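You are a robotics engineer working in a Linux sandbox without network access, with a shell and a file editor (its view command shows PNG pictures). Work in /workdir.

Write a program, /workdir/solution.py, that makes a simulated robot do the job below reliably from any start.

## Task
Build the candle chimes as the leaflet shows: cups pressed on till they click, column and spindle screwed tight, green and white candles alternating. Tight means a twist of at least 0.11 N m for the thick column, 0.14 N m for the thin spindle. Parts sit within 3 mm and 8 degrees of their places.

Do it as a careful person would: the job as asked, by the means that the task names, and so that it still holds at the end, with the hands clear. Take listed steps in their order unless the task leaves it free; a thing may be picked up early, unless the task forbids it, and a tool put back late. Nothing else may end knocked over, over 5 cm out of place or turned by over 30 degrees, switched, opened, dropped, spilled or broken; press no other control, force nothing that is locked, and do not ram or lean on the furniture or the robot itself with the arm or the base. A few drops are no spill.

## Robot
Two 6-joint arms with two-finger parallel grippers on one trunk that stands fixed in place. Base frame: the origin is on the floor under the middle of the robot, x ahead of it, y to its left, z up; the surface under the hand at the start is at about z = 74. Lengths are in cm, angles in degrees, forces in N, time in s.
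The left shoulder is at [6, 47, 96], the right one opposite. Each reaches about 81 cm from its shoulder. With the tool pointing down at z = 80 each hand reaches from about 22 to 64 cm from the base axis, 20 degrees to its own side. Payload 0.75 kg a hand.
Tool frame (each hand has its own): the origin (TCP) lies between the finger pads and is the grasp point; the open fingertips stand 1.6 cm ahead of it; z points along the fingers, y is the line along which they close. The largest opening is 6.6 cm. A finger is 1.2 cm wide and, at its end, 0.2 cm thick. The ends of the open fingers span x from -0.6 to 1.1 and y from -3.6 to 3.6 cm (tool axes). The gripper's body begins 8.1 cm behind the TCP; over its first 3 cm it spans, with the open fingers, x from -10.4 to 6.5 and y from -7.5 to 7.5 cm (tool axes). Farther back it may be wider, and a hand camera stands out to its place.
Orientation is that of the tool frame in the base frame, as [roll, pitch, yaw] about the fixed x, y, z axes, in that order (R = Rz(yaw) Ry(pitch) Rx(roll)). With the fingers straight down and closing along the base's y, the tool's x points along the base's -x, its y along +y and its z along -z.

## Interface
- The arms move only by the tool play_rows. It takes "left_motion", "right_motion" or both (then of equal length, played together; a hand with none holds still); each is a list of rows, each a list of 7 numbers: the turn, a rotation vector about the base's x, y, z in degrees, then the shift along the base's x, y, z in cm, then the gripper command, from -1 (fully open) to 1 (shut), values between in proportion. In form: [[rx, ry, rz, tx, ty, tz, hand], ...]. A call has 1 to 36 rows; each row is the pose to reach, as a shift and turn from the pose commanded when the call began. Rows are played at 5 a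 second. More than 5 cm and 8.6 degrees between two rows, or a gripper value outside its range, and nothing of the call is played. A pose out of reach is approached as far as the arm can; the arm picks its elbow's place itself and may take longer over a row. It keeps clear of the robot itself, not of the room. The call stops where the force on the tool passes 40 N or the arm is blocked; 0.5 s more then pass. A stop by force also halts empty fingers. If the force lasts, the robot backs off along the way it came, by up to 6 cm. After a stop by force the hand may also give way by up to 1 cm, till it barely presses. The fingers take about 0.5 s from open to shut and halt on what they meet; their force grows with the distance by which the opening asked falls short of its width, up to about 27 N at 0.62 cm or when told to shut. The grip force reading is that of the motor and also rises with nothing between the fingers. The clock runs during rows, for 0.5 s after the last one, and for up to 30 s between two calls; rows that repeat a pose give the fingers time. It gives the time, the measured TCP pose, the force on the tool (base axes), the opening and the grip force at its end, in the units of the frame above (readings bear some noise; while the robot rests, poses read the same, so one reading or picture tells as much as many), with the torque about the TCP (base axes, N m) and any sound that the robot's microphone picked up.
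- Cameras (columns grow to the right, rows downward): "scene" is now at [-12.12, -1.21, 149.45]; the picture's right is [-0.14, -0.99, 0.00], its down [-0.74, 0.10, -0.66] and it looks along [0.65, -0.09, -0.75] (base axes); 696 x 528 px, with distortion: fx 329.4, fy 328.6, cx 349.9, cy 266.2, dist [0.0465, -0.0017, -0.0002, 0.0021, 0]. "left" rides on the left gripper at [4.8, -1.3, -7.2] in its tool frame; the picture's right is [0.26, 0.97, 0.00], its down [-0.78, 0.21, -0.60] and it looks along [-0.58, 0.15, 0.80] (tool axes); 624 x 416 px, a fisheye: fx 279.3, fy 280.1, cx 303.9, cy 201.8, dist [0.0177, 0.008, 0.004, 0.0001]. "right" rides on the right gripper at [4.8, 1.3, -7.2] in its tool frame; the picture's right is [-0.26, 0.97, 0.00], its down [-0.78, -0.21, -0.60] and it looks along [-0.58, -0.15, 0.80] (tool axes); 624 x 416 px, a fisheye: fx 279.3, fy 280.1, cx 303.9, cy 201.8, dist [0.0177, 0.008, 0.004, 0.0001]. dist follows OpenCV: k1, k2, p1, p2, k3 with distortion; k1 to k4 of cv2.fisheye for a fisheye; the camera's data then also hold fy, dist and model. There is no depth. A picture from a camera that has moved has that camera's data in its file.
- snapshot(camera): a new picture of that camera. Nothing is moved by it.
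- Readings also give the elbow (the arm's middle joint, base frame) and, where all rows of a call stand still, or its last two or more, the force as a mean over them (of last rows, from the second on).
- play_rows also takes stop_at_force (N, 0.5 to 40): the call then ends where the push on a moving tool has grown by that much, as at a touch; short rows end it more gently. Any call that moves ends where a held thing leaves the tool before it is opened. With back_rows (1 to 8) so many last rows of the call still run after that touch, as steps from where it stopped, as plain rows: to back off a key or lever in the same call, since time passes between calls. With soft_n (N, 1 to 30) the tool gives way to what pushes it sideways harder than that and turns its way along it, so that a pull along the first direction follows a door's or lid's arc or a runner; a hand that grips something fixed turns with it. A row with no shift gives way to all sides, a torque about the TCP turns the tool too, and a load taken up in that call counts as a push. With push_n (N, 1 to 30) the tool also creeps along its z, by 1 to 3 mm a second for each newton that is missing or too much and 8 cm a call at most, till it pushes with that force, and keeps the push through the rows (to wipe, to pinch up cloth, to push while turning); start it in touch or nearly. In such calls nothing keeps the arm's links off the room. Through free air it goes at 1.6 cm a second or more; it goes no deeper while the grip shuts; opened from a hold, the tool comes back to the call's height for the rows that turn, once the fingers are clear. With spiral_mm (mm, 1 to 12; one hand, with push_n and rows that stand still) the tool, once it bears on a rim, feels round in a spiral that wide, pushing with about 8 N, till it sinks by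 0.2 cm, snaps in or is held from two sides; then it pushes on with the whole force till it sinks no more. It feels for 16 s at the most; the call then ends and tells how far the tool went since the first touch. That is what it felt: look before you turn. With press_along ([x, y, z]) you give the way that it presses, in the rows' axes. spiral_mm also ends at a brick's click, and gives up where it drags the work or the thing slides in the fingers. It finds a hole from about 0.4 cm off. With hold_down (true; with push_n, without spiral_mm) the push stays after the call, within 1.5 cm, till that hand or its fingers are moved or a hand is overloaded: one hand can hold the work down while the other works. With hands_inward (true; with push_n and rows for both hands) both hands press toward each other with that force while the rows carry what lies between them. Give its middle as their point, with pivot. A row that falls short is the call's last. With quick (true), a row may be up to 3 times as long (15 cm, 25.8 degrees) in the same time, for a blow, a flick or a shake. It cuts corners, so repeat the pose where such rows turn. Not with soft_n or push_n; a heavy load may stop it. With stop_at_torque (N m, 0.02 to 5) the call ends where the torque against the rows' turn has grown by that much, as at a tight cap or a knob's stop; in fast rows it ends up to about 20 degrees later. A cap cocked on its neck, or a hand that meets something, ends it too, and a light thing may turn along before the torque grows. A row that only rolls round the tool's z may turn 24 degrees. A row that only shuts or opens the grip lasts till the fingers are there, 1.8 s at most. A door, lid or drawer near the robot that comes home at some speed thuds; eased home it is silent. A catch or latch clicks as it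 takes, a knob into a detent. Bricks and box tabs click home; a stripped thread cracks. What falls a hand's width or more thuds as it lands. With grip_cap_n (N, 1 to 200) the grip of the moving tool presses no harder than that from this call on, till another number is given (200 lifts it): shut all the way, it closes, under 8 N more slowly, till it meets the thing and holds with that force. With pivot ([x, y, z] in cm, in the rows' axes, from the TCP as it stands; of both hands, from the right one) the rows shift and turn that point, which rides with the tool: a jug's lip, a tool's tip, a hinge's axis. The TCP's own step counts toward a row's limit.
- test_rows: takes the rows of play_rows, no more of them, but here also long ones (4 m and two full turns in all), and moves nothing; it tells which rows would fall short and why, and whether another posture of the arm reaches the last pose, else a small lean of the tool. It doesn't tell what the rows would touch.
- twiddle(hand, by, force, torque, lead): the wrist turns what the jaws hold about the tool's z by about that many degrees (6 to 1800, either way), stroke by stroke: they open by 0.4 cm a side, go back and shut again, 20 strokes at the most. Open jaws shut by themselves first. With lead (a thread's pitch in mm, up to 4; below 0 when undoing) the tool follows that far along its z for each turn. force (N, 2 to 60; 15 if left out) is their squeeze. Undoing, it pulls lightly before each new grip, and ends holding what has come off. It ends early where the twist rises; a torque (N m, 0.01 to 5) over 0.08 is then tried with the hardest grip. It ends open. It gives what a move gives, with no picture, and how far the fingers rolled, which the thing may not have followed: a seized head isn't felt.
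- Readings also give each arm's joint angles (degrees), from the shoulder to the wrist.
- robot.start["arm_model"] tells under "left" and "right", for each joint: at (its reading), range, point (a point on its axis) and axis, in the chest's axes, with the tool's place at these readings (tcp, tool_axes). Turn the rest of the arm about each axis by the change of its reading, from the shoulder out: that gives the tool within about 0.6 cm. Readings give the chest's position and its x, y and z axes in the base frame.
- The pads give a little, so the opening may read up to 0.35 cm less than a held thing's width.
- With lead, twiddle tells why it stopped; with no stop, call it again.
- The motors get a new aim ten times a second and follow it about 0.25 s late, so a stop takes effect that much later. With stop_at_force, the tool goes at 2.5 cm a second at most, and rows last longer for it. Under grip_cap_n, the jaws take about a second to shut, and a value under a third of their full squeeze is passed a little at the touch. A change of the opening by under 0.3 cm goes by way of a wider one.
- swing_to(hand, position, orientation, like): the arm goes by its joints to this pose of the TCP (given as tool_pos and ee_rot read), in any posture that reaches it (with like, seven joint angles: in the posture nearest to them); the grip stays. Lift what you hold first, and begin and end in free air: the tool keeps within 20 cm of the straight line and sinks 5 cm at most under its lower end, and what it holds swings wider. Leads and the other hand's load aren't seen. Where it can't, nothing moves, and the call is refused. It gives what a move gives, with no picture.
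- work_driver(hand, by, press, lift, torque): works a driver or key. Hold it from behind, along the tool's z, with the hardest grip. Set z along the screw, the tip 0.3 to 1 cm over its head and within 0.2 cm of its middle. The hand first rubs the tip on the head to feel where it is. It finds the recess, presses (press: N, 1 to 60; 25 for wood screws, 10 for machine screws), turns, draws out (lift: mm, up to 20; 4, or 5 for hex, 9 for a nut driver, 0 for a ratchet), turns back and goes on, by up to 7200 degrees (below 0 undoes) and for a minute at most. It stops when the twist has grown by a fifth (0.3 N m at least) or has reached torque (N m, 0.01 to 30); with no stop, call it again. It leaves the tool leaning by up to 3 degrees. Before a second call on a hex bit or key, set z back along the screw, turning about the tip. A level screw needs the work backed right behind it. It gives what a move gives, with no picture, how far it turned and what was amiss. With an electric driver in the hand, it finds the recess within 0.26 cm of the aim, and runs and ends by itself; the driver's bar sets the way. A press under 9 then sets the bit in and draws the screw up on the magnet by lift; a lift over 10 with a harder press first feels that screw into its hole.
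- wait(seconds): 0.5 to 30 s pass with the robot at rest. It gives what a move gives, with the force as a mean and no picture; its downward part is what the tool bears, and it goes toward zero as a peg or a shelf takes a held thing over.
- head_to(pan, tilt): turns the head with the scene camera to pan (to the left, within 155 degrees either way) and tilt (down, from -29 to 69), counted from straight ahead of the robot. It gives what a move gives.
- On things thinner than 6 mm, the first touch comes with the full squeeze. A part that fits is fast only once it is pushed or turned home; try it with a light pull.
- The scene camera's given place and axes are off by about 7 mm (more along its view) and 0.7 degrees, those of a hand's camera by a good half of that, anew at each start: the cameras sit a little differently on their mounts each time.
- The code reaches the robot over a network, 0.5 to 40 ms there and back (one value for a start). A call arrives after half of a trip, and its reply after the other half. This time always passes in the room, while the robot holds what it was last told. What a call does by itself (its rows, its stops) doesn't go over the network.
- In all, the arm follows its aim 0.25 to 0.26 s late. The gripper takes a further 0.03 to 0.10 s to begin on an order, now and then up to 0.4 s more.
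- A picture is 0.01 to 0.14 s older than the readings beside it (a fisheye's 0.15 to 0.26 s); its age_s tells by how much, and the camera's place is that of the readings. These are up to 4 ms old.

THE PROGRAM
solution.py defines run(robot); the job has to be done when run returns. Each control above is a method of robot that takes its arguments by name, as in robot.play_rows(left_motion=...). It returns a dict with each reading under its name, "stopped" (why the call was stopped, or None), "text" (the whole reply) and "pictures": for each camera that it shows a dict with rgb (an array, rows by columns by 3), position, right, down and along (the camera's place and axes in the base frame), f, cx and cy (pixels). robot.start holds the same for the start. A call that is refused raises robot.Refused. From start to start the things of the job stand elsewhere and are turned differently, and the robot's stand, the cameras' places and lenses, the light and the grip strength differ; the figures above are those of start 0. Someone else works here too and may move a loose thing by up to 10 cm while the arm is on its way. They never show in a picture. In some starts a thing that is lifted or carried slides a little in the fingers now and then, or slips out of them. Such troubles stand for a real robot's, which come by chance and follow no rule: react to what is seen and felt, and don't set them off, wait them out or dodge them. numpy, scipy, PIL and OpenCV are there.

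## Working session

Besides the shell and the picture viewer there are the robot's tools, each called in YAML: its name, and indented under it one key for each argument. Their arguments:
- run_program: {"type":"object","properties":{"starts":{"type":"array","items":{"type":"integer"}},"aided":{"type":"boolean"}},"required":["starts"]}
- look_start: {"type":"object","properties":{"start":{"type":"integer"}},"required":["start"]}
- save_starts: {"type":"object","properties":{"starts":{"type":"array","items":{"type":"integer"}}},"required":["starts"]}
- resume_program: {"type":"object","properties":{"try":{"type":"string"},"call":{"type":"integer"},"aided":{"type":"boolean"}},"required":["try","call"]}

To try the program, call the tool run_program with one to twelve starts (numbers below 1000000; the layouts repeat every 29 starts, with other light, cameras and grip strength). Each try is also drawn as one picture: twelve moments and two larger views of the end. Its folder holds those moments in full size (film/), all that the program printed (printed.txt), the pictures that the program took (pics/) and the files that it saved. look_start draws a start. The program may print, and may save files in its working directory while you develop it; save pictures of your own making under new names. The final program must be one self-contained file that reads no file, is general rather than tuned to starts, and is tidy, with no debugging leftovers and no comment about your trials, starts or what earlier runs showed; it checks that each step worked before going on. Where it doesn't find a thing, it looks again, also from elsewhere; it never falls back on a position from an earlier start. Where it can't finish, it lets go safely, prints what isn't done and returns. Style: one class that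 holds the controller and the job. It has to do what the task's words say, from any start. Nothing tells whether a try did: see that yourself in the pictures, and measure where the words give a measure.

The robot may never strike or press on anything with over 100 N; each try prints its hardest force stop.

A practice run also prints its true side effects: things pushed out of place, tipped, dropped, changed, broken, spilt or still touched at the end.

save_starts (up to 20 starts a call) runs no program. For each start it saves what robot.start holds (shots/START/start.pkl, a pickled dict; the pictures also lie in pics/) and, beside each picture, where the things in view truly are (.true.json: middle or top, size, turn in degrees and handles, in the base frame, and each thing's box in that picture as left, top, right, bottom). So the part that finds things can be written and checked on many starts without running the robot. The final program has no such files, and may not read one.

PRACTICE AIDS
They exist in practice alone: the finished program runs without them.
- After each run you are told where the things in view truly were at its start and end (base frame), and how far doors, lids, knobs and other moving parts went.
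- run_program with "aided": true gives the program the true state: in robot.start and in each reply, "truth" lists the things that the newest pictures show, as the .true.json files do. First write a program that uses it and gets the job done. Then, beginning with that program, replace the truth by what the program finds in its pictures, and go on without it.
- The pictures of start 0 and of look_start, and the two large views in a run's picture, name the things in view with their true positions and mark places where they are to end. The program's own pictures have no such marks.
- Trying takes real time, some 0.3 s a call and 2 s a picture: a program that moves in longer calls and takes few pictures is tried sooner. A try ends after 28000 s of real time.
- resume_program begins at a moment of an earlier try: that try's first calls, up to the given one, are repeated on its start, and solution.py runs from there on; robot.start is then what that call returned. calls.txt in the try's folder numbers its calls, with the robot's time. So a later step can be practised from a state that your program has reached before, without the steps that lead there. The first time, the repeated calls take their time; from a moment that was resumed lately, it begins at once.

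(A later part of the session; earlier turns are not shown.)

```bash
cd /workdir; cat src/a_head.py
```

```text
"""Builds the candle chimes with two arms.

Every part has a shape model that is fitted to the edges in the pictures. One Kalman filter holds
the poses of the parts together with the errors of the arms and cameras, so each look also
calibrates the robot. Lengths are in cm and angles in degrees; a pose is a 4 x 4 matrix.
"""
import itertools
from types import SimpleNamespace

import cv2
import numpy as np

TABLE = 74.0
EX, EY, EZ = np.eye(3)

# The arms.
UPPER_ARM, FOREARM, HAND = np.array([5.95, 0.0, 30.0]), 30.0, 19.975
JOINT_LOW = np.array([-120.0, -60.0, 26.0, -100.0, 12.0, -168.0])
JOINT_HIGH = np.array([120.0, 68.0, 160.0, 100.0, 121.0, 168.0])
FULL_OPENING, PINCH, WRIST_FRICTION = 6.6, np.array([0.3, 0.0, 1.2]), 0.06
# Sections of a finger in tool axes: z, least and greatest x, least and greatest y from its pad.
FINGER = np.array([[-8.1, -1.7, 2.0, 0.7, 2.5], [-6.2, -1.7, 1.95, 0.7, 2.53],
                   [-5.4, -1.65, 2.77, 0.62, 2.51], [-4.75, -1.6, 2.68, 0.57, 2.51],
                   [-4.0, -1.55, 1.95, 0.51, 2.44], [-0.85, -0.92, 1.32, 0.22, 1.08],
                   [1.48, -0.16, 0.83, 0.0, 0.12]])
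# Opposite corners of boxes round the rail, camera, motor, bracket and wrist, in tool axes.
BODY = np.array([[[-1.9, -7.5, -10.4], [1.9, 7.5, -7.4]], [[2.0, -2.6, -9.6], [6.5, 2.6, -7.0]],
                 [[-3.8, -2.3, -14.0], [2.8, 2.3, -9.0]], [[-10.6, -2.4, -13.8], [-3.8, 2.4, -9.8]],
                 [[-4.0, -4.0, -24.0], [4.0, 4.0, -13.3]]])
PLATE_EDGE, PLATE_TOP = 18.3, 83.3
LEAFLET_SLOPE = np.array([0.5, 0.0, 1.0])

# The chimes.
FOOT_RADIUS, FOOT_TOP, PEG_RADIUS, PIN_RADIUS, EYELET_RADIUS = 8.0, 0.78, 5.22, 4.5, 6.83
BAR_LEAD, TIGHT = 3, 0.24
ALL_ROUND = range(0, 360, 15)


def handle(height, width, yaws=ALL_ROUND, offset=0.0, penalty=0.0, roll=0):
    """A place for the fingertips on a part: how high, how far along its x, and from which sides.

    One with a roll serves when the part has tumbled over by so much about its x axis.
    """
    return SimpleNamespace(**locals())


def part(material, count=1, period=0, handles=(), entry=0.0, push=0.2, tilt=55, torque=0.0, holds=()):
    """A kind of thing.

    It looks the same after a turn by period (0: it is round). It meets its seat entry cm above
    home, is aimed push cm below it with the hand tilted by tilt at most, and is screwed on with
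    torque. A holder has sockets for another kind at the places along its x that holds lists.
    """
    return SimpleNamespace(**locals())


PARTS = {
    "foot": part("brass", period=90, handles=[handle(1.45, 0.53)]),
    "cup": part("brass", 4, entry=0.8, push=0.9, tilt=20, handles=[
        handle(1.5, 2.0), handle(1.9, 2.8, penalty=4.0, roll=180)]),
    "column": part("brass", entry=0.8, push=0.0, tilt=0, torque=0.11, handles=[
        handle(2.8, 2.05), handle(6.3, 0.55, penalty=6.0)]),
    "bar": part("brass", period=180, entry=1.4, handles=[
        handle(0.05, 1.77, (0, 180)), *[handle(0.05, 1.77, (0, 180), x, 1.0) for x in (-2, 2)],
        *[handle(0.7, 0.53, ALL_ROUND, x, 5.0) for x in (-PIN_RADIUS, PIN_RADIUS)],
        *[handle(0.29, 0.55, (0, 180), x, roll=roll) for x in (-1, 1) for roll in (-90, 90)]]),
    "spindle": part("brass", entry=0.8, push=0.0, tilt=0, torque=0.14, handles=[
        handle(0.55, 2.05), handle(6.6, 0.48, penalty=4.0)]),
    "bell": part("steel", 2, entry=1.2, handles=[
        handle(0.03, 3.25), handle(1.1, 3.25, penalty=3.0, roll=180)]),
    "candle": part("wax", 4, handles=[handle(4.6, 1.08)], entry=1.5, push=0.1),
    "wheel": part("brass", period=180, handles=[handle(1.8, 1.7)], entry=2.2),
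    "striker": part("striker", 2, period=180, entry=6.15, push=0.0, handles=[
        handle(7.1, 0.46, (0, 180)), handle(7.0, 2.4, (90, 270), penalty=9.0),
        handle(4.0, 0.32, (90, 270), penalty=4.0)]),
    "rack": part("wood", period=180, holds=("candle", (-7.5, -2.5, 2.5, 7.5))),
    "block": part("wood", period=180, holds=("striker", (-3.05, 3.05))),
    "rest": part("wood", period=180),
}


def unit(v):
    return v / np.maximum(np.linalg.norm(v, axis=-1, keepdims=True), 1e-9)


def pose(shift=(0, 0, 0), turn=(0, 0, 0)):
    """The pose with this origin and this rotation vector."""
    matrix = np.eye(4)
    matrix[:3, :3] = cv2.Rodrigues(np.radians(np.asarray(turn, float)))[0]
    matrix[:3, 3] = shift
    return matrix


def spin(axis, angle):
    return pose(turn=axis * angle)


def turn_of(matrix):
    return np.degrees(cv2.Rodrigues(matrix[:3, :3].copy())[0].ravel())


def inverse(matrix):
    result = np.eye(4)
    result[:3, :3] = matrix[:3, :3].T
    result[:3, 3] = -matrix[:3, 3] @ matrix[:3, :3]
    return result


def carry(matrix, points):
    return points @ matrix[:3, :3].T + matrix[:3, 3]


def nudged(matrix, twist):
    """Turns a pose about its own origin by twist[:3] and shifts it by twist[3:]."""
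    result = pose(turn=twist[:3]) @ matrix
    result[:3, 3] = matrix[:3, 3] + twist[3:]
    return result


def twist_between(start, end):
    return np.r_[turn_of(end @ inverse(start)), end[:3, 3] - start[:3, 3]]


def lever(offset):
    """Turns a twist about a point into the same twist about another, so far from it."""
    matrix = np.eye(6)
    matrix[3:, :3] = np.radians(np.cross(np.eye(3), offset).T)
    return matrix


def raised(matrix, height):
    return pose(EZ * height) @ matrix


def heading(vector):
    return np.degrees(np.arctan2(vector[1], vector[0]))


def lean(matrix):
    return np.degrees(np.arccos(np.clip(matrix[2, 2], -1, 1)))


def downward(point, yaw, tilt=0.0):
    """A tool pose with the fingers down, the camera facing yaw, and the fingers tilted that way."""
    return pose(point, EZ * yaw) @ spin(EY, 180 - tilt)


def hand_boxes(opening):
    """Boxes round both fingers together, and round the hand's body with a margin."""
    levels = np.array([-5.4, -4.0, -2.4, -1.0, 0.0, 0.8, 1.6])
    low, high, _, back = (np.interp(levels[:-1], FINGER[:, 0], row) for row in FINGER.T[1:])
    levels[0] = FINGER[0, 0]
    fingers = np.stack([np.c_[low, -back - opening / 2, levels[:-1]],
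                        np.c_[high, back + opening / 2, levels[1:]]], 1)
    return np.r_[fingers, BODY + [[-0.6], [0.6]]]


def corners_of(boxes):
    return np.array([corner for low, high in boxes for corner in itertools.product(*zip(low, high))])


BODY_CORNERS = corners_of(BODY)


def fingertips(tool, opening):
    return carry(tool, corners_of([[[-0.16, -opening / 2, 1.6], [0.83, opening / 2, 1.6]]]))


def box_distance(boxes, place, points):
    """The least distance between points and boxes that ride on a pose."""
    local = carry(inverse(place), points)
    local = local[((local > boxes[:, 0].min(0) - 4) & (local < boxes[:, 1].max(0) + 4)).all(1)]
    gaps = np.maximum(boxes[:, :1] - local, local - boxes[:, 1:]).clip(0)
    return np.sqrt(np.einsum("ijk,ijk->ij", gaps, gaps).min(initial=16))


def line_distance(start, end, points):
    """The least distance between points and a stretch of a line."""
    way = end - start
    along = np.clip((points - start) @ way / (way @ way + 1e-9), 0, 1)
    return np.linalg.norm(points - start - along[:, None] * way, axis=1).min(initial=99)


def off_axis(place, points):
    """Leaves out the points of a pin that runs through a part at this pose."""
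    return points[np.linalg.norm(carry(inverse(place), points)[:, :2], axis=1) > 0.65]


def link_poses(side, joints):
    """Poses of the six joints and of the tool from the shoulder; side is 1 for the right arm."""
    axes = (EZ * side, EY, EY, EZ * side, EY, EZ * side)
    links = (EZ * 0, EZ * 0, UPPER_ARM, EZ * 20, EZ * (FOREARM - 20), EZ * 10.5)
    poses = [np.eye(4)]
    for axis, link, angle in zip(axes, links, joints):
        poses.append(poses[-1] @ pose(link, axis * angle))
    return poses[1:] + [poses[-1] @ pose(EZ * (HAND - 10.5))]


def solve_joints(side, tool):
    """Joint angles, elbow up, for a tool pose from the shoulder; stretched if it is too far."""
    wrist = tool[:3, 3] - HAND * tool[:3, 2]
    span, upper = np.linalg.norm(wrist), np.linalg.norm(UPPER_ARM)
    slope = heading((wrist[2], np.hypot(*wrist[:2])))
    cosines = [(upper ** 2 + span ** 2 - FOREARM ** 2) / (2 * upper * span),
               (FOREARM ** 2 + span ** 2 - upper ** 2) / (2 * FOREARM * span)]
    above, below = np.degrees(np.arccos(np.clip(cosines, -1, 1)))
    above += heading(UPPER_ARM[::-2])
    rest = spin(EY, -slope - below) @ spin(EZ, -heading(wrist)) @ tool
    return np.array([side * heading(wrist), slope - above, above + below,
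                     side * heading(rest[:2, 2]), lean(rest),
                     side * heading((-rest[2, 0], rest[2, 1]))])


def weight_torques(joints):
    """Roughly what the arm's own weight puts on each joint, in N m."""
    _, shoulder, elbow, roll, wrist, _ = np.radians(joints)
    slope = shoulder + elbow
    hand = 0.7 * (np.sin(slope) * np.cos(wrist) + np.cos(slope) * np.cos(roll) * np.sin(wrist))
    forearm = hand + 3.53 * np.sin(slope)
    return np.array([0, forearm + 6.18 * np.sin(shoulder + 0.196), forearm, 0, hand, 0])


def loft(rings, step=0.22):
    """A solid through rings of corners: points along its edges, and its convex slices."""
    rings = np.array(rings, float)
    nexts, corners = np.roll(rings, -1, 1), rings.shape[1]
    faces = unit(np.cross(nexts[1:] - rings[:-1], rings[1:] - nexts[:-1]))
    start, end, face_a, face_b = (np.concatenate(pair).reshape(-1, 3) for pair in (
        (rings[1:-1], rings[:-1]), (nexts[1:-1], rings[1:]),
        (faces[:-1], faces), (faces[1:], np.roll(faces, 1, 1))))
    count = np.maximum(1, np.round(np.linalg.norm(end - start, axis=1) / step)).astype(int)
    edge = np.repeat(np.arange(len(start)), count)
    along = ((end - start) / count[:, None])[edge]
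    place = np.arange(len(edge)) - (np.cumsum(count) - count)[edge] + 0.5
    middles = rings.mean(1)
    axis = unit(np.cross(rings - middles[:, None], nexts - middles[:, None]).sum((0, 1)))
    sides, slices = np.arange(16) * corners // 16, []
    rising = np.flatnonzero(np.diff(middles @ axis) > 0.01)
    for k in rising:
        normals = faces[k, sides]
        depth = (normals * (rings[k, sides] - middles[k])).sum(1) * (0.975 if corners > 4 else 1)
        slices.append(np.r_[np.c_[normals, normals @ middles[k] + depth - 0.03],
                            [[*axis, axis @ middles[k + 1] - 0.005],
                             [*-axis, -axis @ middles[k] - 0.005]]])
    return dict(points=start[edge] + along * place[:, None], along=along, face_a=face_a[edge],
                face_b=face_b[edge], slices=np.float32(slices).reshape(-1, 18, 4),
                corners=np.concatenate([rings[rising + k][:, sides] for k in (0, 1)], 1))


def lathe(profile, place=np.eye(4), corners=32, step=0.22):
    """A turned solid from (radius, height) pairs."""
    angle = np.arange(corners) * 2 * np.pi / corners
    return loft([carry(place, np.c_[r * np.cos(angle), r * np.sin(angle), np.full(corners, z)])
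                 for r, z in profile], step)


def rod(radius, low, high, place, step=0.22):
    return lathe([(0, low), (radius, low), (radius, high), (0, high)], place, 16, step)


def prism(sections, place=np.eye(4), step=0.22):
    """A solid through rectangles (z, least x, greatest x, least y, greatest y)."""
    rings = np.array([[[a, c, z], [b, c, z], [b, d, z], [a, d, z]] for z, a, b, c, d in sections])
    caps = np.repeat(rings.mean(1, keepdims=True), 4, 1)
    return loft(carry(place, np.r_[caps[:1], rings, caps[-1:]]), step)


def box(length, width, height, place=np.eye(4), step=0.4):
    return prism([(z, -length / 2, length / 2, -width / 2, width / 2) for z in (0, height)],
                 place, step)


def shape(*solids, contrast=5.0, creases=0.5):
    """Joins solids into one shape.

    An edge is half clear where the colour changes by contrast per pixel; creases tells how much
    an inner edge counts beside one on the rim.
    """
    result = SimpleNamespace(**{key: np.concatenate([s[key] for s in solids]) for key in solids[0]})
    result.contrast, result.creases = contrast, creases
    points = result.points
    result.crease = (result.face_a * result.face_b).sum(1) < 0.89
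    result.bounds = np.array([points.min(0), points.max(0)])
    result.middle = result.bounds.mean(0)
    result.radius = np.linalg.norm(points - result.middle, axis=1).max()
    result.cloud = points[np.unique(np.round(points / 0.6), axis=0, return_index=True)[1]]
    return result


def placed(solid, place):
    """A shape moved to a pose, as a solid that can be joined to others."""
    turn = place[:3, :3].T
    normals = solid.slices[..., :3] @ turn
    slices = np.dstack([normals, solid.slices[..., 3] + normals @ place[:3, 3]])
    return dict(points=carry(place, solid.points), corners=carry(place, solid.corners),
                along=solid.along @ turn, face_a=solid.face_a @ turn, face_b=solid.face_b @ turn,
                slices=np.float32(slices))


def stable_rolls(solid):
    """The angles about its x axis at which a shape can rest on the table."""
    centre = np.average(solid.corners.mean(1), 0, np.ptp(solid.corners, axis=1).prod(1))
    heights = [-carry(spin(EX, roll), solid.points - centre)[:, 2].min() for roll in range(-2, 184, 2)]
    return [2 * k for k in range(91) if heights[k + 1] < min(heights[k], heights[k + 2])]


PEGS = [lathe([(0.24, 0.78), (0.24, 1.54), (0, 1.54)], spin(EZ, angle) @ pose(EX * PEG_RADIUS), 16)
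        for angle in range(45, 360, 90)]
YOKE = [rod(0.19, -6.2, 6.2, pose(EZ * 0.23, EY * 90), 0.4),
        *[lathe([(0, 0.03), (0.68, 0.03), (0.68, 0.89), (0.38, 0.89), (0.2, 0.7)], pose(EX * x), 16)
          for x in (-EYELET_RADIUS, EYELET_RADIUS)]]
# The small features that alone show how a large part is turned, and the turns that they tell apart.
MARKS = {"foot": (shape(*PEGS), np.arange(-45, 45, 1.5)), "wheel": (shape(*YOKE), (-45, 45, 90))}
SHAPES = {
    "foot": shape(
        lathe([(0, 0), (8, 0), (8, 0.52), (7.8, 0.75), (1.6, 0.78)], corners=96, step=0.9),
        lathe([(1.7, 0.78), (1.6, 0.78), (1.22, 1.38), (0.27, 1.38), (0.27, 2.2), (0, 2.2)]),
        *PEGS),
    "cup": shape(lathe([(0, 0), (0.92, 0), (0.92, 0.72), (1.45, 1.18), (1.45, 1.28), (1.07, 1.28),
                        (1.08, 2.8), (0.79, 2.8), (0.62, 2.6)])),
    "column": shape(lathe([(0, 0), (1.13, 0), (1.13, 1.06), (0.66, 1.69), (1.05, 2.5),
                           (1.05, 4.53), (0.61, 5.67), (1.1, 5.88), (1.1, 6.2), (0.29, 6.2),
                           (0.29, 7.45), (0.12, 7.6), (0, 7.6)])),
    "bar": shape(
        box(10.8, 1.79, 0.58, step=0.22), lathe([(0.6, 0.58), (0.38, 0.58), (0.38, 0)], corners=16),
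        *[lathe([(0.5, 0.58), (0.27, 0.58), (0.27, 1.8), (0, 1.8)], pose(EX * x), 16)
          for x in (-PIN_RADIUS, PIN_RADIUS)]),
    "spindle": shape(lathe([(0, 0), (1.09, 0), (1.09, 1.98), (0.38, 2.6), (0.38, 6.1), (0.8, 6.1),
                            (0.8, 6.4), (0.25, 6.4), (0.25, 8.38), (0, 8.6)])),
< truncated lines 330-412 >
...m(1) > 0
    index = np.flatnonzero((front_a != front_b) | (solid.crease & front_a))
    index = index[~hidden(view, carry(place, solid.points[index]), [(solid, place)])]
    total = len(index)
    index = index[in_frame(view, carry(place, solid.points[index]))]
    index = index[~hidden(view, carry(place, solid.points[index]), others)]
    if len(index) < 8:
        return None
    points, rim = solid.points[index], (front_a != front_b)[index]
    pixels = project(view, carry(place, points))
    tangent = (project(view, carry(place, points + 0.1 * solid.along[index])) - pixels) * 10
    outward = project(view, carry(place, points + 0.02 * (solid.face_a + solid.face_b)[index]))
    normals = unit(tangent)[:, ::-1] * [1, -1]
    normals *= np.where(((outward - pixels) * normals).sum(1) < 0, -1, 1)[:, None]
    weights = 0.2 * np.minimum(np.linalg.norm(tangent, axis=1), 8) * np.where(rim, 1, solid.creases)
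    return SimpleNamespace(points=points, pixels=pixels, normals=normals, weights=weights,
                           rim=rim, share=len(index) / total)


def sample(image, pixels):
    return cv2.remap(image, np.float32(pixels), None, cv2.INTER_LINEAR)


def slopes(view, pixels, normals, blur):
    """How fast the colour changes across and along an edge, for rows of pixels."""
    if blur not in view.slopes:
        mix = np.float32([[0.3, 0.59, 0.11], [0.4, 0.4, -0.8], [0.8, -0.8, 0]])
        smooth = cv2.GaussianBlur(cv2.transform(np.float32(view.rgb), mix), (0, 0), 0.6 * blur)
        view.slopes[blur] = [cv2.Sobel(smooth, -1, x, 1 - x, scale=blur ** 0.7 / 8) * view.mask
                             for x in (1, 0)]
    by_x, by_y = (sample(image, pixels) for image in view.slopes[blur])
    x, y = np.float32(normals.T[:, :, None, None])
    return (np.sqrt(np.einsum("ijk,ijk->ij", slope, slope))
            for slope in (by_x * x + by_y * y, by_x * y - by_y * x))


def pixel_motion(view, points, place):
    """The pixels of a shape's points, and how they move with each of the six parts of a twist."""
    world = carry(place, points)
    pixels = project(view, world)
    by_shift = np.stack([project(view, world + 1e-3 * e) - pixels for e in np.eye(3)], 2) * 1e3
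    by_turn = np.radians(np.cross((world - place[:3, 3])[:, None], by_shift))
    return pixels, np.concatenate([by_turn, by_shift], 2)


def likely_twists(view, edges, place, spread, count):
    """Tries a grid over the twists that the covariance allows; gives the best and its pitch."""
    pick = np.searchsorted(np.cumsum(edges.weights), np.linspace(0, edges.weights.sum(), 102)[1:-1])
    pixels, motion = pixel_motion(view, edges.points[pick], place)
    normals = edges.normals[pick]
    root = np.linalg.cholesky(spread + 1e-9 * np.eye(6))
    _, sizes, ways = np.linalg.svd(np.einsum("ni,nij->nj", normals, motion) @ root / 10, False)
    if sizes[0] < 0.9:
        return [np.zeros(6)], 1.5
    pitch = 1.5
    while np.prod(2 * np.floor(3 * sizes / pitch) + 1) > 5000:
        pitch *= 1.1
    grid = np.meshgrid(*[np.arange(-n, n + 1) * pitch / max(size, 1e-6)
                         for n, size in zip(np.floor(3 * sizes / pitch), sizes)])
    grid = np.stack(grid, -1).reshape(-1, 6)
    grid = grid[(grid ** 2).sum(1) < 12]
    twists = grid @ ways @ root.T
    moved = pixels[:, None] + (motion @ twists.T).transpose(0, 2, 1)
    across, along = slopes(view, moved, normals, 2 if pitch < 2.5 else 4)
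    score = ((across ** 2 - along ** 2) / (across ** 2 + along ** 2 + 40)).mean(0)
    score -= 0.004 * (grid ** 2).sum(1)
    best = []
    while len(best) < count and score.max() > (best[0][0] - 0.08 if best else -1):
        k = score.argmax()
        best.append((score[k], twists[k]))
        score[np.linalg.norm((grid - grid[k]) * sizes, axis=1) < 2.1 * pitch] = -9
    return [twist for _, twist in best], pitch


def nearest_edges(view, pixels, normals, width, room, contrast):
    """For each point of an outline, how far the nearest edge in the picture is, and how clear."""
    steps = np.arange(-int(2.5 * width) - 2, int(2.5 * width) + 3)
    across, along = slopes(view, pixels[:, None] + normals[:, None] * steps[:, None], normals, 1)
    before, peak, after = across[:, :-2], across[:, 1:-1], across[:, 2:]
    bend = np.minimum(before - 2 * peak + after, -1e-6)
    offset = steps[1:-1] + np.clip(0.5 * (before - after) / bend, -0.5, 0.5)
    strength = np.maximum(peak - along[:, 1:-1], 0)
    clear = strength ** 2 / (strength ** 2 + contrast ** 2) * (peak >= before) * (peak > after)
    clear *= (offset > room[0][:, None]) & (offset < room[1][:, None])
    best = np.argmax(clear * (1 + 0.15 * np.log1p(strength)) * np.exp(-(offset / width) ** 2 / 2), 1)
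    rows = np.arange(len(pixels))
    return offset[rows, best], clear[rows, best]


def refine(view, solid, place, spread, others, twist, widths):
    """Pulls a shape onto the picture's edges, from a first twist and with narrowing reach."""
    for step, width in enumerate(widths):
        if step % 3 == 0:
            edges = outline(view, solid, nudged(place, twist), others)
            if edges is None:
                return None
            normals, tangents = np.float32(edges.normals), np.float32(edges.normals[:, ::-1] * [1, -1])
            apart, aside = (way @ np.float32(edges.pixels.T) for way in (normals, tangents))
            apart, aside = apart - np.diag(apart)[:, None], aside - np.diag(aside)[:, None]
            beside = (abs(aside) < 3) & (abs(normals @ normals.T) > 0.85)
            inner = np.where(beside & (apart < -0.7), apart, -99).max(1)
            outer = np.where(beside & (apart > 0.7), apart, 99).min(1)
            weights = edges.weights * np.where(np.minimum(-inner, outer) < 2.8, 0.4 * (outer > 20), 1)
        pixels, motion = pixel_motion(view, edges.points, nudged(place, twist))
        slack = 2 * max(0, width - 1.5)
        offset, clear = nearest_edges(view, pixels, edges.normals, width,
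                                      (inner / 2 - slack, outer / 2 + slack), solid.contrast)
        rows = np.einsum("ni,nij->nj", edges.normals, motion)
        wanted = offset + rows @ twist
        for _ in range(3):
            trust = weights * clear / (1 + ((wanted - rows @ twist) / (0.6 * width)) ** 2)
            trust *= 2.0 / width ** 2
            information, pull = rows.T @ (rows * trust[:, None]), rows.T @ (trust * wanted)
            twist = np.linalg.solve(np.eye(6) + spread @ information, spread @ pull)
    matched = weights @ (clear * (abs(wanted - rows @ twist) < 1.2))
    return SimpleNamespace(twist=twist, pose=nudged(place, twist), information=information,
                           pull=pull, score=matched / (weights.sum() + 1), weight=weights.sum(),
                           edges=edges, moved=abs(rows @ twist).mean(),
                           surprise=twist @ np.linalg.solve(spread + 1e-9 * np.eye(6), twist))


def fit_shape(view, solid, place, spread, others=(), tries=3):
    """The best fit of a shape near a pose whose error has this covariance; None if out of sight."""
    edges = outline(view, solid, place, others)
    if edges is None:
        return None
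    twists, pitch = likely_twists(view, edges, place, spread, tries)
    widths = np.geomspace(1.5 * pitch, 1.2, 6 if pitch < 2.5 else 9)
    fits = [refine(view, solid, place, spread, others, twist, widths) for twist in twists]
    return max(filter(None, fits), key=lambda fit: fit.score - 0.003 * fit.surprise, default=None)


def evidence(view, solid, place, others, if_hidden=0):
    """How much of a shape's outline lies on edges in the picture, without any fitting."""
    edges = outline(view, solid, place, others)
    if edges is None or edges.weights.sum() < 2:
        return if_hidden
    room = np.outer([-3, 3], np.ones(len(edges.pixels)))
    offset, clear = nearest_edges(view, edges.pixels, edges.normals, 1.5, room, solid.contrast)
    return edges.weights @ (clear * np.exp(-offset ** 2 / 4)) / (edges.weights.sum() + 8)


def wax_colour(view, fit):
    """Whether a fitted candle is green or white; None if it looks like something else."""
    points = fit.edges.points[fit.edges.rim] * [0.5, 0.5, 0.85] + 0.2 * EZ
    red, green, blue = np.median(sample(view.rgb, project(view, carry(fit.pose, points))[None])[0], 0)
    if green > 1.1 * red and blue < 0.72 * green:
        return "green"
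    return "white" if blue > max(0.42 * red, 0.6 * green, 38) else None


def is_steel(view, fit):
    """Whether a fitted bell is as grey all over as the picture is on the whole."""
    def blueness(colours):
        return (colours[..., 2] + 3.0) / (colours[..., :2].max(-1) + 3.0)

    points = np.concatenate([EZ + (fit.edges.points[fit.edges.rim] - EZ) * k for k in (0.2, 0.4, 0.6, 0.8)])
    inside, whole = sample(view.rgb, project(view, carry(fit.pose, points))[None]), view.rgb[::8, ::8]
    return np.percentile(blueness(inside), 12) > 0.78 * np.median(blueness(whole[whole[..., 1] > 25]))


MAP_ORIGIN, MAP_SCALE, MAP_SIZE = np.array([14.0, -78.0]), 4, (284, 568)
MAP_POINTS = np.dstack([*np.meshgrid(*(MAP_ORIGIN[k] + np.arange(MAP_SIZE[k]) / MAP_SCALE for k in (0, 1))),
                        np.full(MAP_SIZE[::-1], TABLE)])


def ramp(values, low, high):
    return np.float32(np.clip((values - low) / (high - low), 0, 1))


def table_maps(view, seen):
    """The picture laid flat on the table, as maps of how strongly each material shows.

    The leaflet, whose drawings look like parts, is left out and given as points on it.
    """
    points = MAP_POINTS.reshape(-1, 3)
    seen = seen * in_frame(view, points).reshape(MAP_SIZE[::-1])
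    smooth = cv2.GaussianBlur(np.float32(view.rgb) + 2, (0, 0), 1.0 if view.fisheye else 0.3)
    flat = sample(smooth, project(view, points).reshape(*seen.shape, 2)) + 0.01
    middle = np.r_[flat[(seen > 0.5) & (abs(MAP_POINTS - [42, -5, TABLE]) < [18, 48, 1]).all(2)], [[1, 1, 1]]]
    middle = middle[middle[:, 2] > 0.65 * np.percentile(middle[:, 2], 90)]
    red, green, blue = np.moveaxis(flat / np.median(middle, 0), 2, 0)
    around = cv2.medianBlur(np.uint8(np.clip(green, 0, 2) * 120), 35) / 120 + 0.01
    warm, leaf = ramp(blue / red, 0.88, 0.55), ramp(green / red, 1.1, 1.3)
    pale = ramp(np.minimum(red - 0.5, blue), 0.3, 0.45)
    uneven = cv2.morphologyEx(ramp(abs(green / around - 1), 0.06, 0.2), cv2.MORPH_CLOSE, np.ones((5, 5)))
    behind = (seen > 0.5) & (MAP_POINTS[..., 0] > 50) & (abs(MAP_POINTS[..., 1] + 5) < 42)
    paper = np.uint8((green > 1.33) & (warm < 0.3) & behind)
    paper = cv2.morphologyEx(paper, cv2.MORPH_OPEN, np.ones((11, 11)))
    seen, leaflets = np.float32(seen), []
    if paper.sum() > 60 * MAP_SCALE ** 2:
        hull = cv2.convexHull(cv2.findNonZero(paper))
        cv2.polylines(cv2.fillConvexPoly(seen, hull, 0), [hull], True, 0, 5)
        rows = np.flatnonzero(cv2.fillConvexPoly(paper, hull, 1).any(1))[::6]
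        edge = MAP_POINTS[rows, paper[rows].argmax(1)]
        sheet = np.concatenate([edge + height * LEAFLET_SLOPE for height in range(0, 26, 2)])
        leaflets.append(SimpleNamespace(corners=sheet[None]))
    return dict(seen=seen, leaflets=leaflets, bare=(green > 0.62) & (warm < 0.3),
                green=leaf, striker=np.maximum(warm, leaf),
                brass=warm * (1 - 0.5 * pale), wood=warm * ramp(blue / red, 0.1, 0.4),
                white=ramp(red / around, 1.08, 1.3) * (1 - warm),
                steel=uneven * (1 - 2 * np.maximum(warm, leaf)))


def table_top(bare):
    """The least and greatest x and y of the table, from a map of where it is bare."""
    def extent(profile, places):
        return places[np.convolve(profile > 0.5, np.ones(17), "same") > 16][[0, -1]] + [-1, 1]

    xs, ys = MAP_POINTS[0, :, 0], MAP_POINTS[:, 0, 1]
    depth = extent(bare[abs(ys + 5) < 50].mean(0) * (xs > 22), xs)
    return np.c_[depth, extent(bare[:, abs(xs - depth[0] - 4) < 3].mean(1), ys)]


def silhouette(view, solid, place, corner=(0, 0), size=MAP_SIZE):
    """The part of the table that a shape hides, in a window of the maps."""
    eye, corners = view.pose[:3, 3], carry(place, solid.corners)
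    stretch = (eye[2] - TABLE) / np.maximum(eye[2] - corners[..., 2:], 0.2)
    cells = (eye[:2] + (corners - eye)[..., :2] * stretch - MAP_ORIGIN) * MAP_SCALE - corner
    mask = np.zeros((size[1] * 3, size[0] * 3), np.float32)
    for piece in np.int32(cells * 3 + 1.5):
        cv2.fillConvexPoly(mask, cv2.convexHull(piece), 1)
    return cv2.resize(mask, size, interpolation=cv2.INTER_AREA)


def lowest_point(solid, place):
    return carry(place, solid.corners)[..., 2].min()


def resting(solid, spot, yaw=0, roll=0):
    """The pose of a shape that lies on the table with its middle over a spot."""
    turn = spin(EZ, yaw) @ spin(EX, roll)
    x, y = spot[:2] - carry(turn, solid.middle)[:2]
    return pose((x, y, TABLE - lowest_point(solid, turn))) @ turn


def overlap(view, solid, place, material, seen, reach):
    """Slides a silhouette over a map by up to reach cells; gives its best match and that pose."""
    half = int(1.5 * solid.radius * MAP_SCALE) + 8
    middle = on_level(view, project(view, carry(place, solid.middle[None])), TABLE)[0, :2]
    cell = np.clip(np.round((middle - MAP_ORIGIN) * MAP_SCALE), 0, np.subtract(MAP_SIZE, 1))
    inside = silhouette(view, solid, place, cell - half, (2 * half + 1,) * 2)
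    around = cv2.dilate(np.float32(inside > 0.2), cv2.getStructuringElement(cv2.MORPH_ELLIPSE, (13, 13)))
    material, seen = (cv2.getRectSubPix(image, (2 * (half + reach) + 1,) * 2, cell.tolist())
                      for image in (material, seen))
    shared, shown, found = (cv2.matchTemplate(image, mask, cv2.TM_CCORR) for image, mask in (
        (material * seen, inside), (seen, inside ** 2), (material ** 2 * seen, around)))
    whole = (inside ** 2).sum() + 1
    match = 2 * shared / (shown + found + 0.25 * (whole - shown)) * (shown > 0.35 * whole)
    _, best, _, at = cv2.minMaxLoc(match)
    shrink = 1 - (carry(place, solid.middle)[2] - TABLE) / (view.pose[2, 3] - TABLE)
    return best, pose([*np.subtract(at, reach) / MAP_SCALE * shrink, 0]) @ place


def sightings(view, solid, material, seen, attitudes):
    """For each patch of a material, the pose of a shape that explains it best."""
    spread = max(0.6, 0.4 * solid.radius) * MAP_SCALE
    density = cv2.GaussianBlur(material * seen, (0, 0), spread)
    peaks = (density > 0.1) & (density == cv2.dilate(density, np.ones((7, 7))))
    result = []
    for cell in cv2.connectedComponentsWithStats(np.uint8(peaks))[3][1:]:
        spot = cell / MAP_SCALE + MAP_ORIGIN
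        if not view.fisheye or np.linalg.norm(spot - view.pose[:2, 3]) < 1.8 * (view.pose[2, 3] - TABLE):
            match, place = max((overlap(view, solid, resting(solid, spot, *attitude), material, seen,
                                        int(2 * spread)) for attitude in attitudes), key=lambda pair: pair[0])
            if match > 0.4:
                result.append(place)
    return result
```

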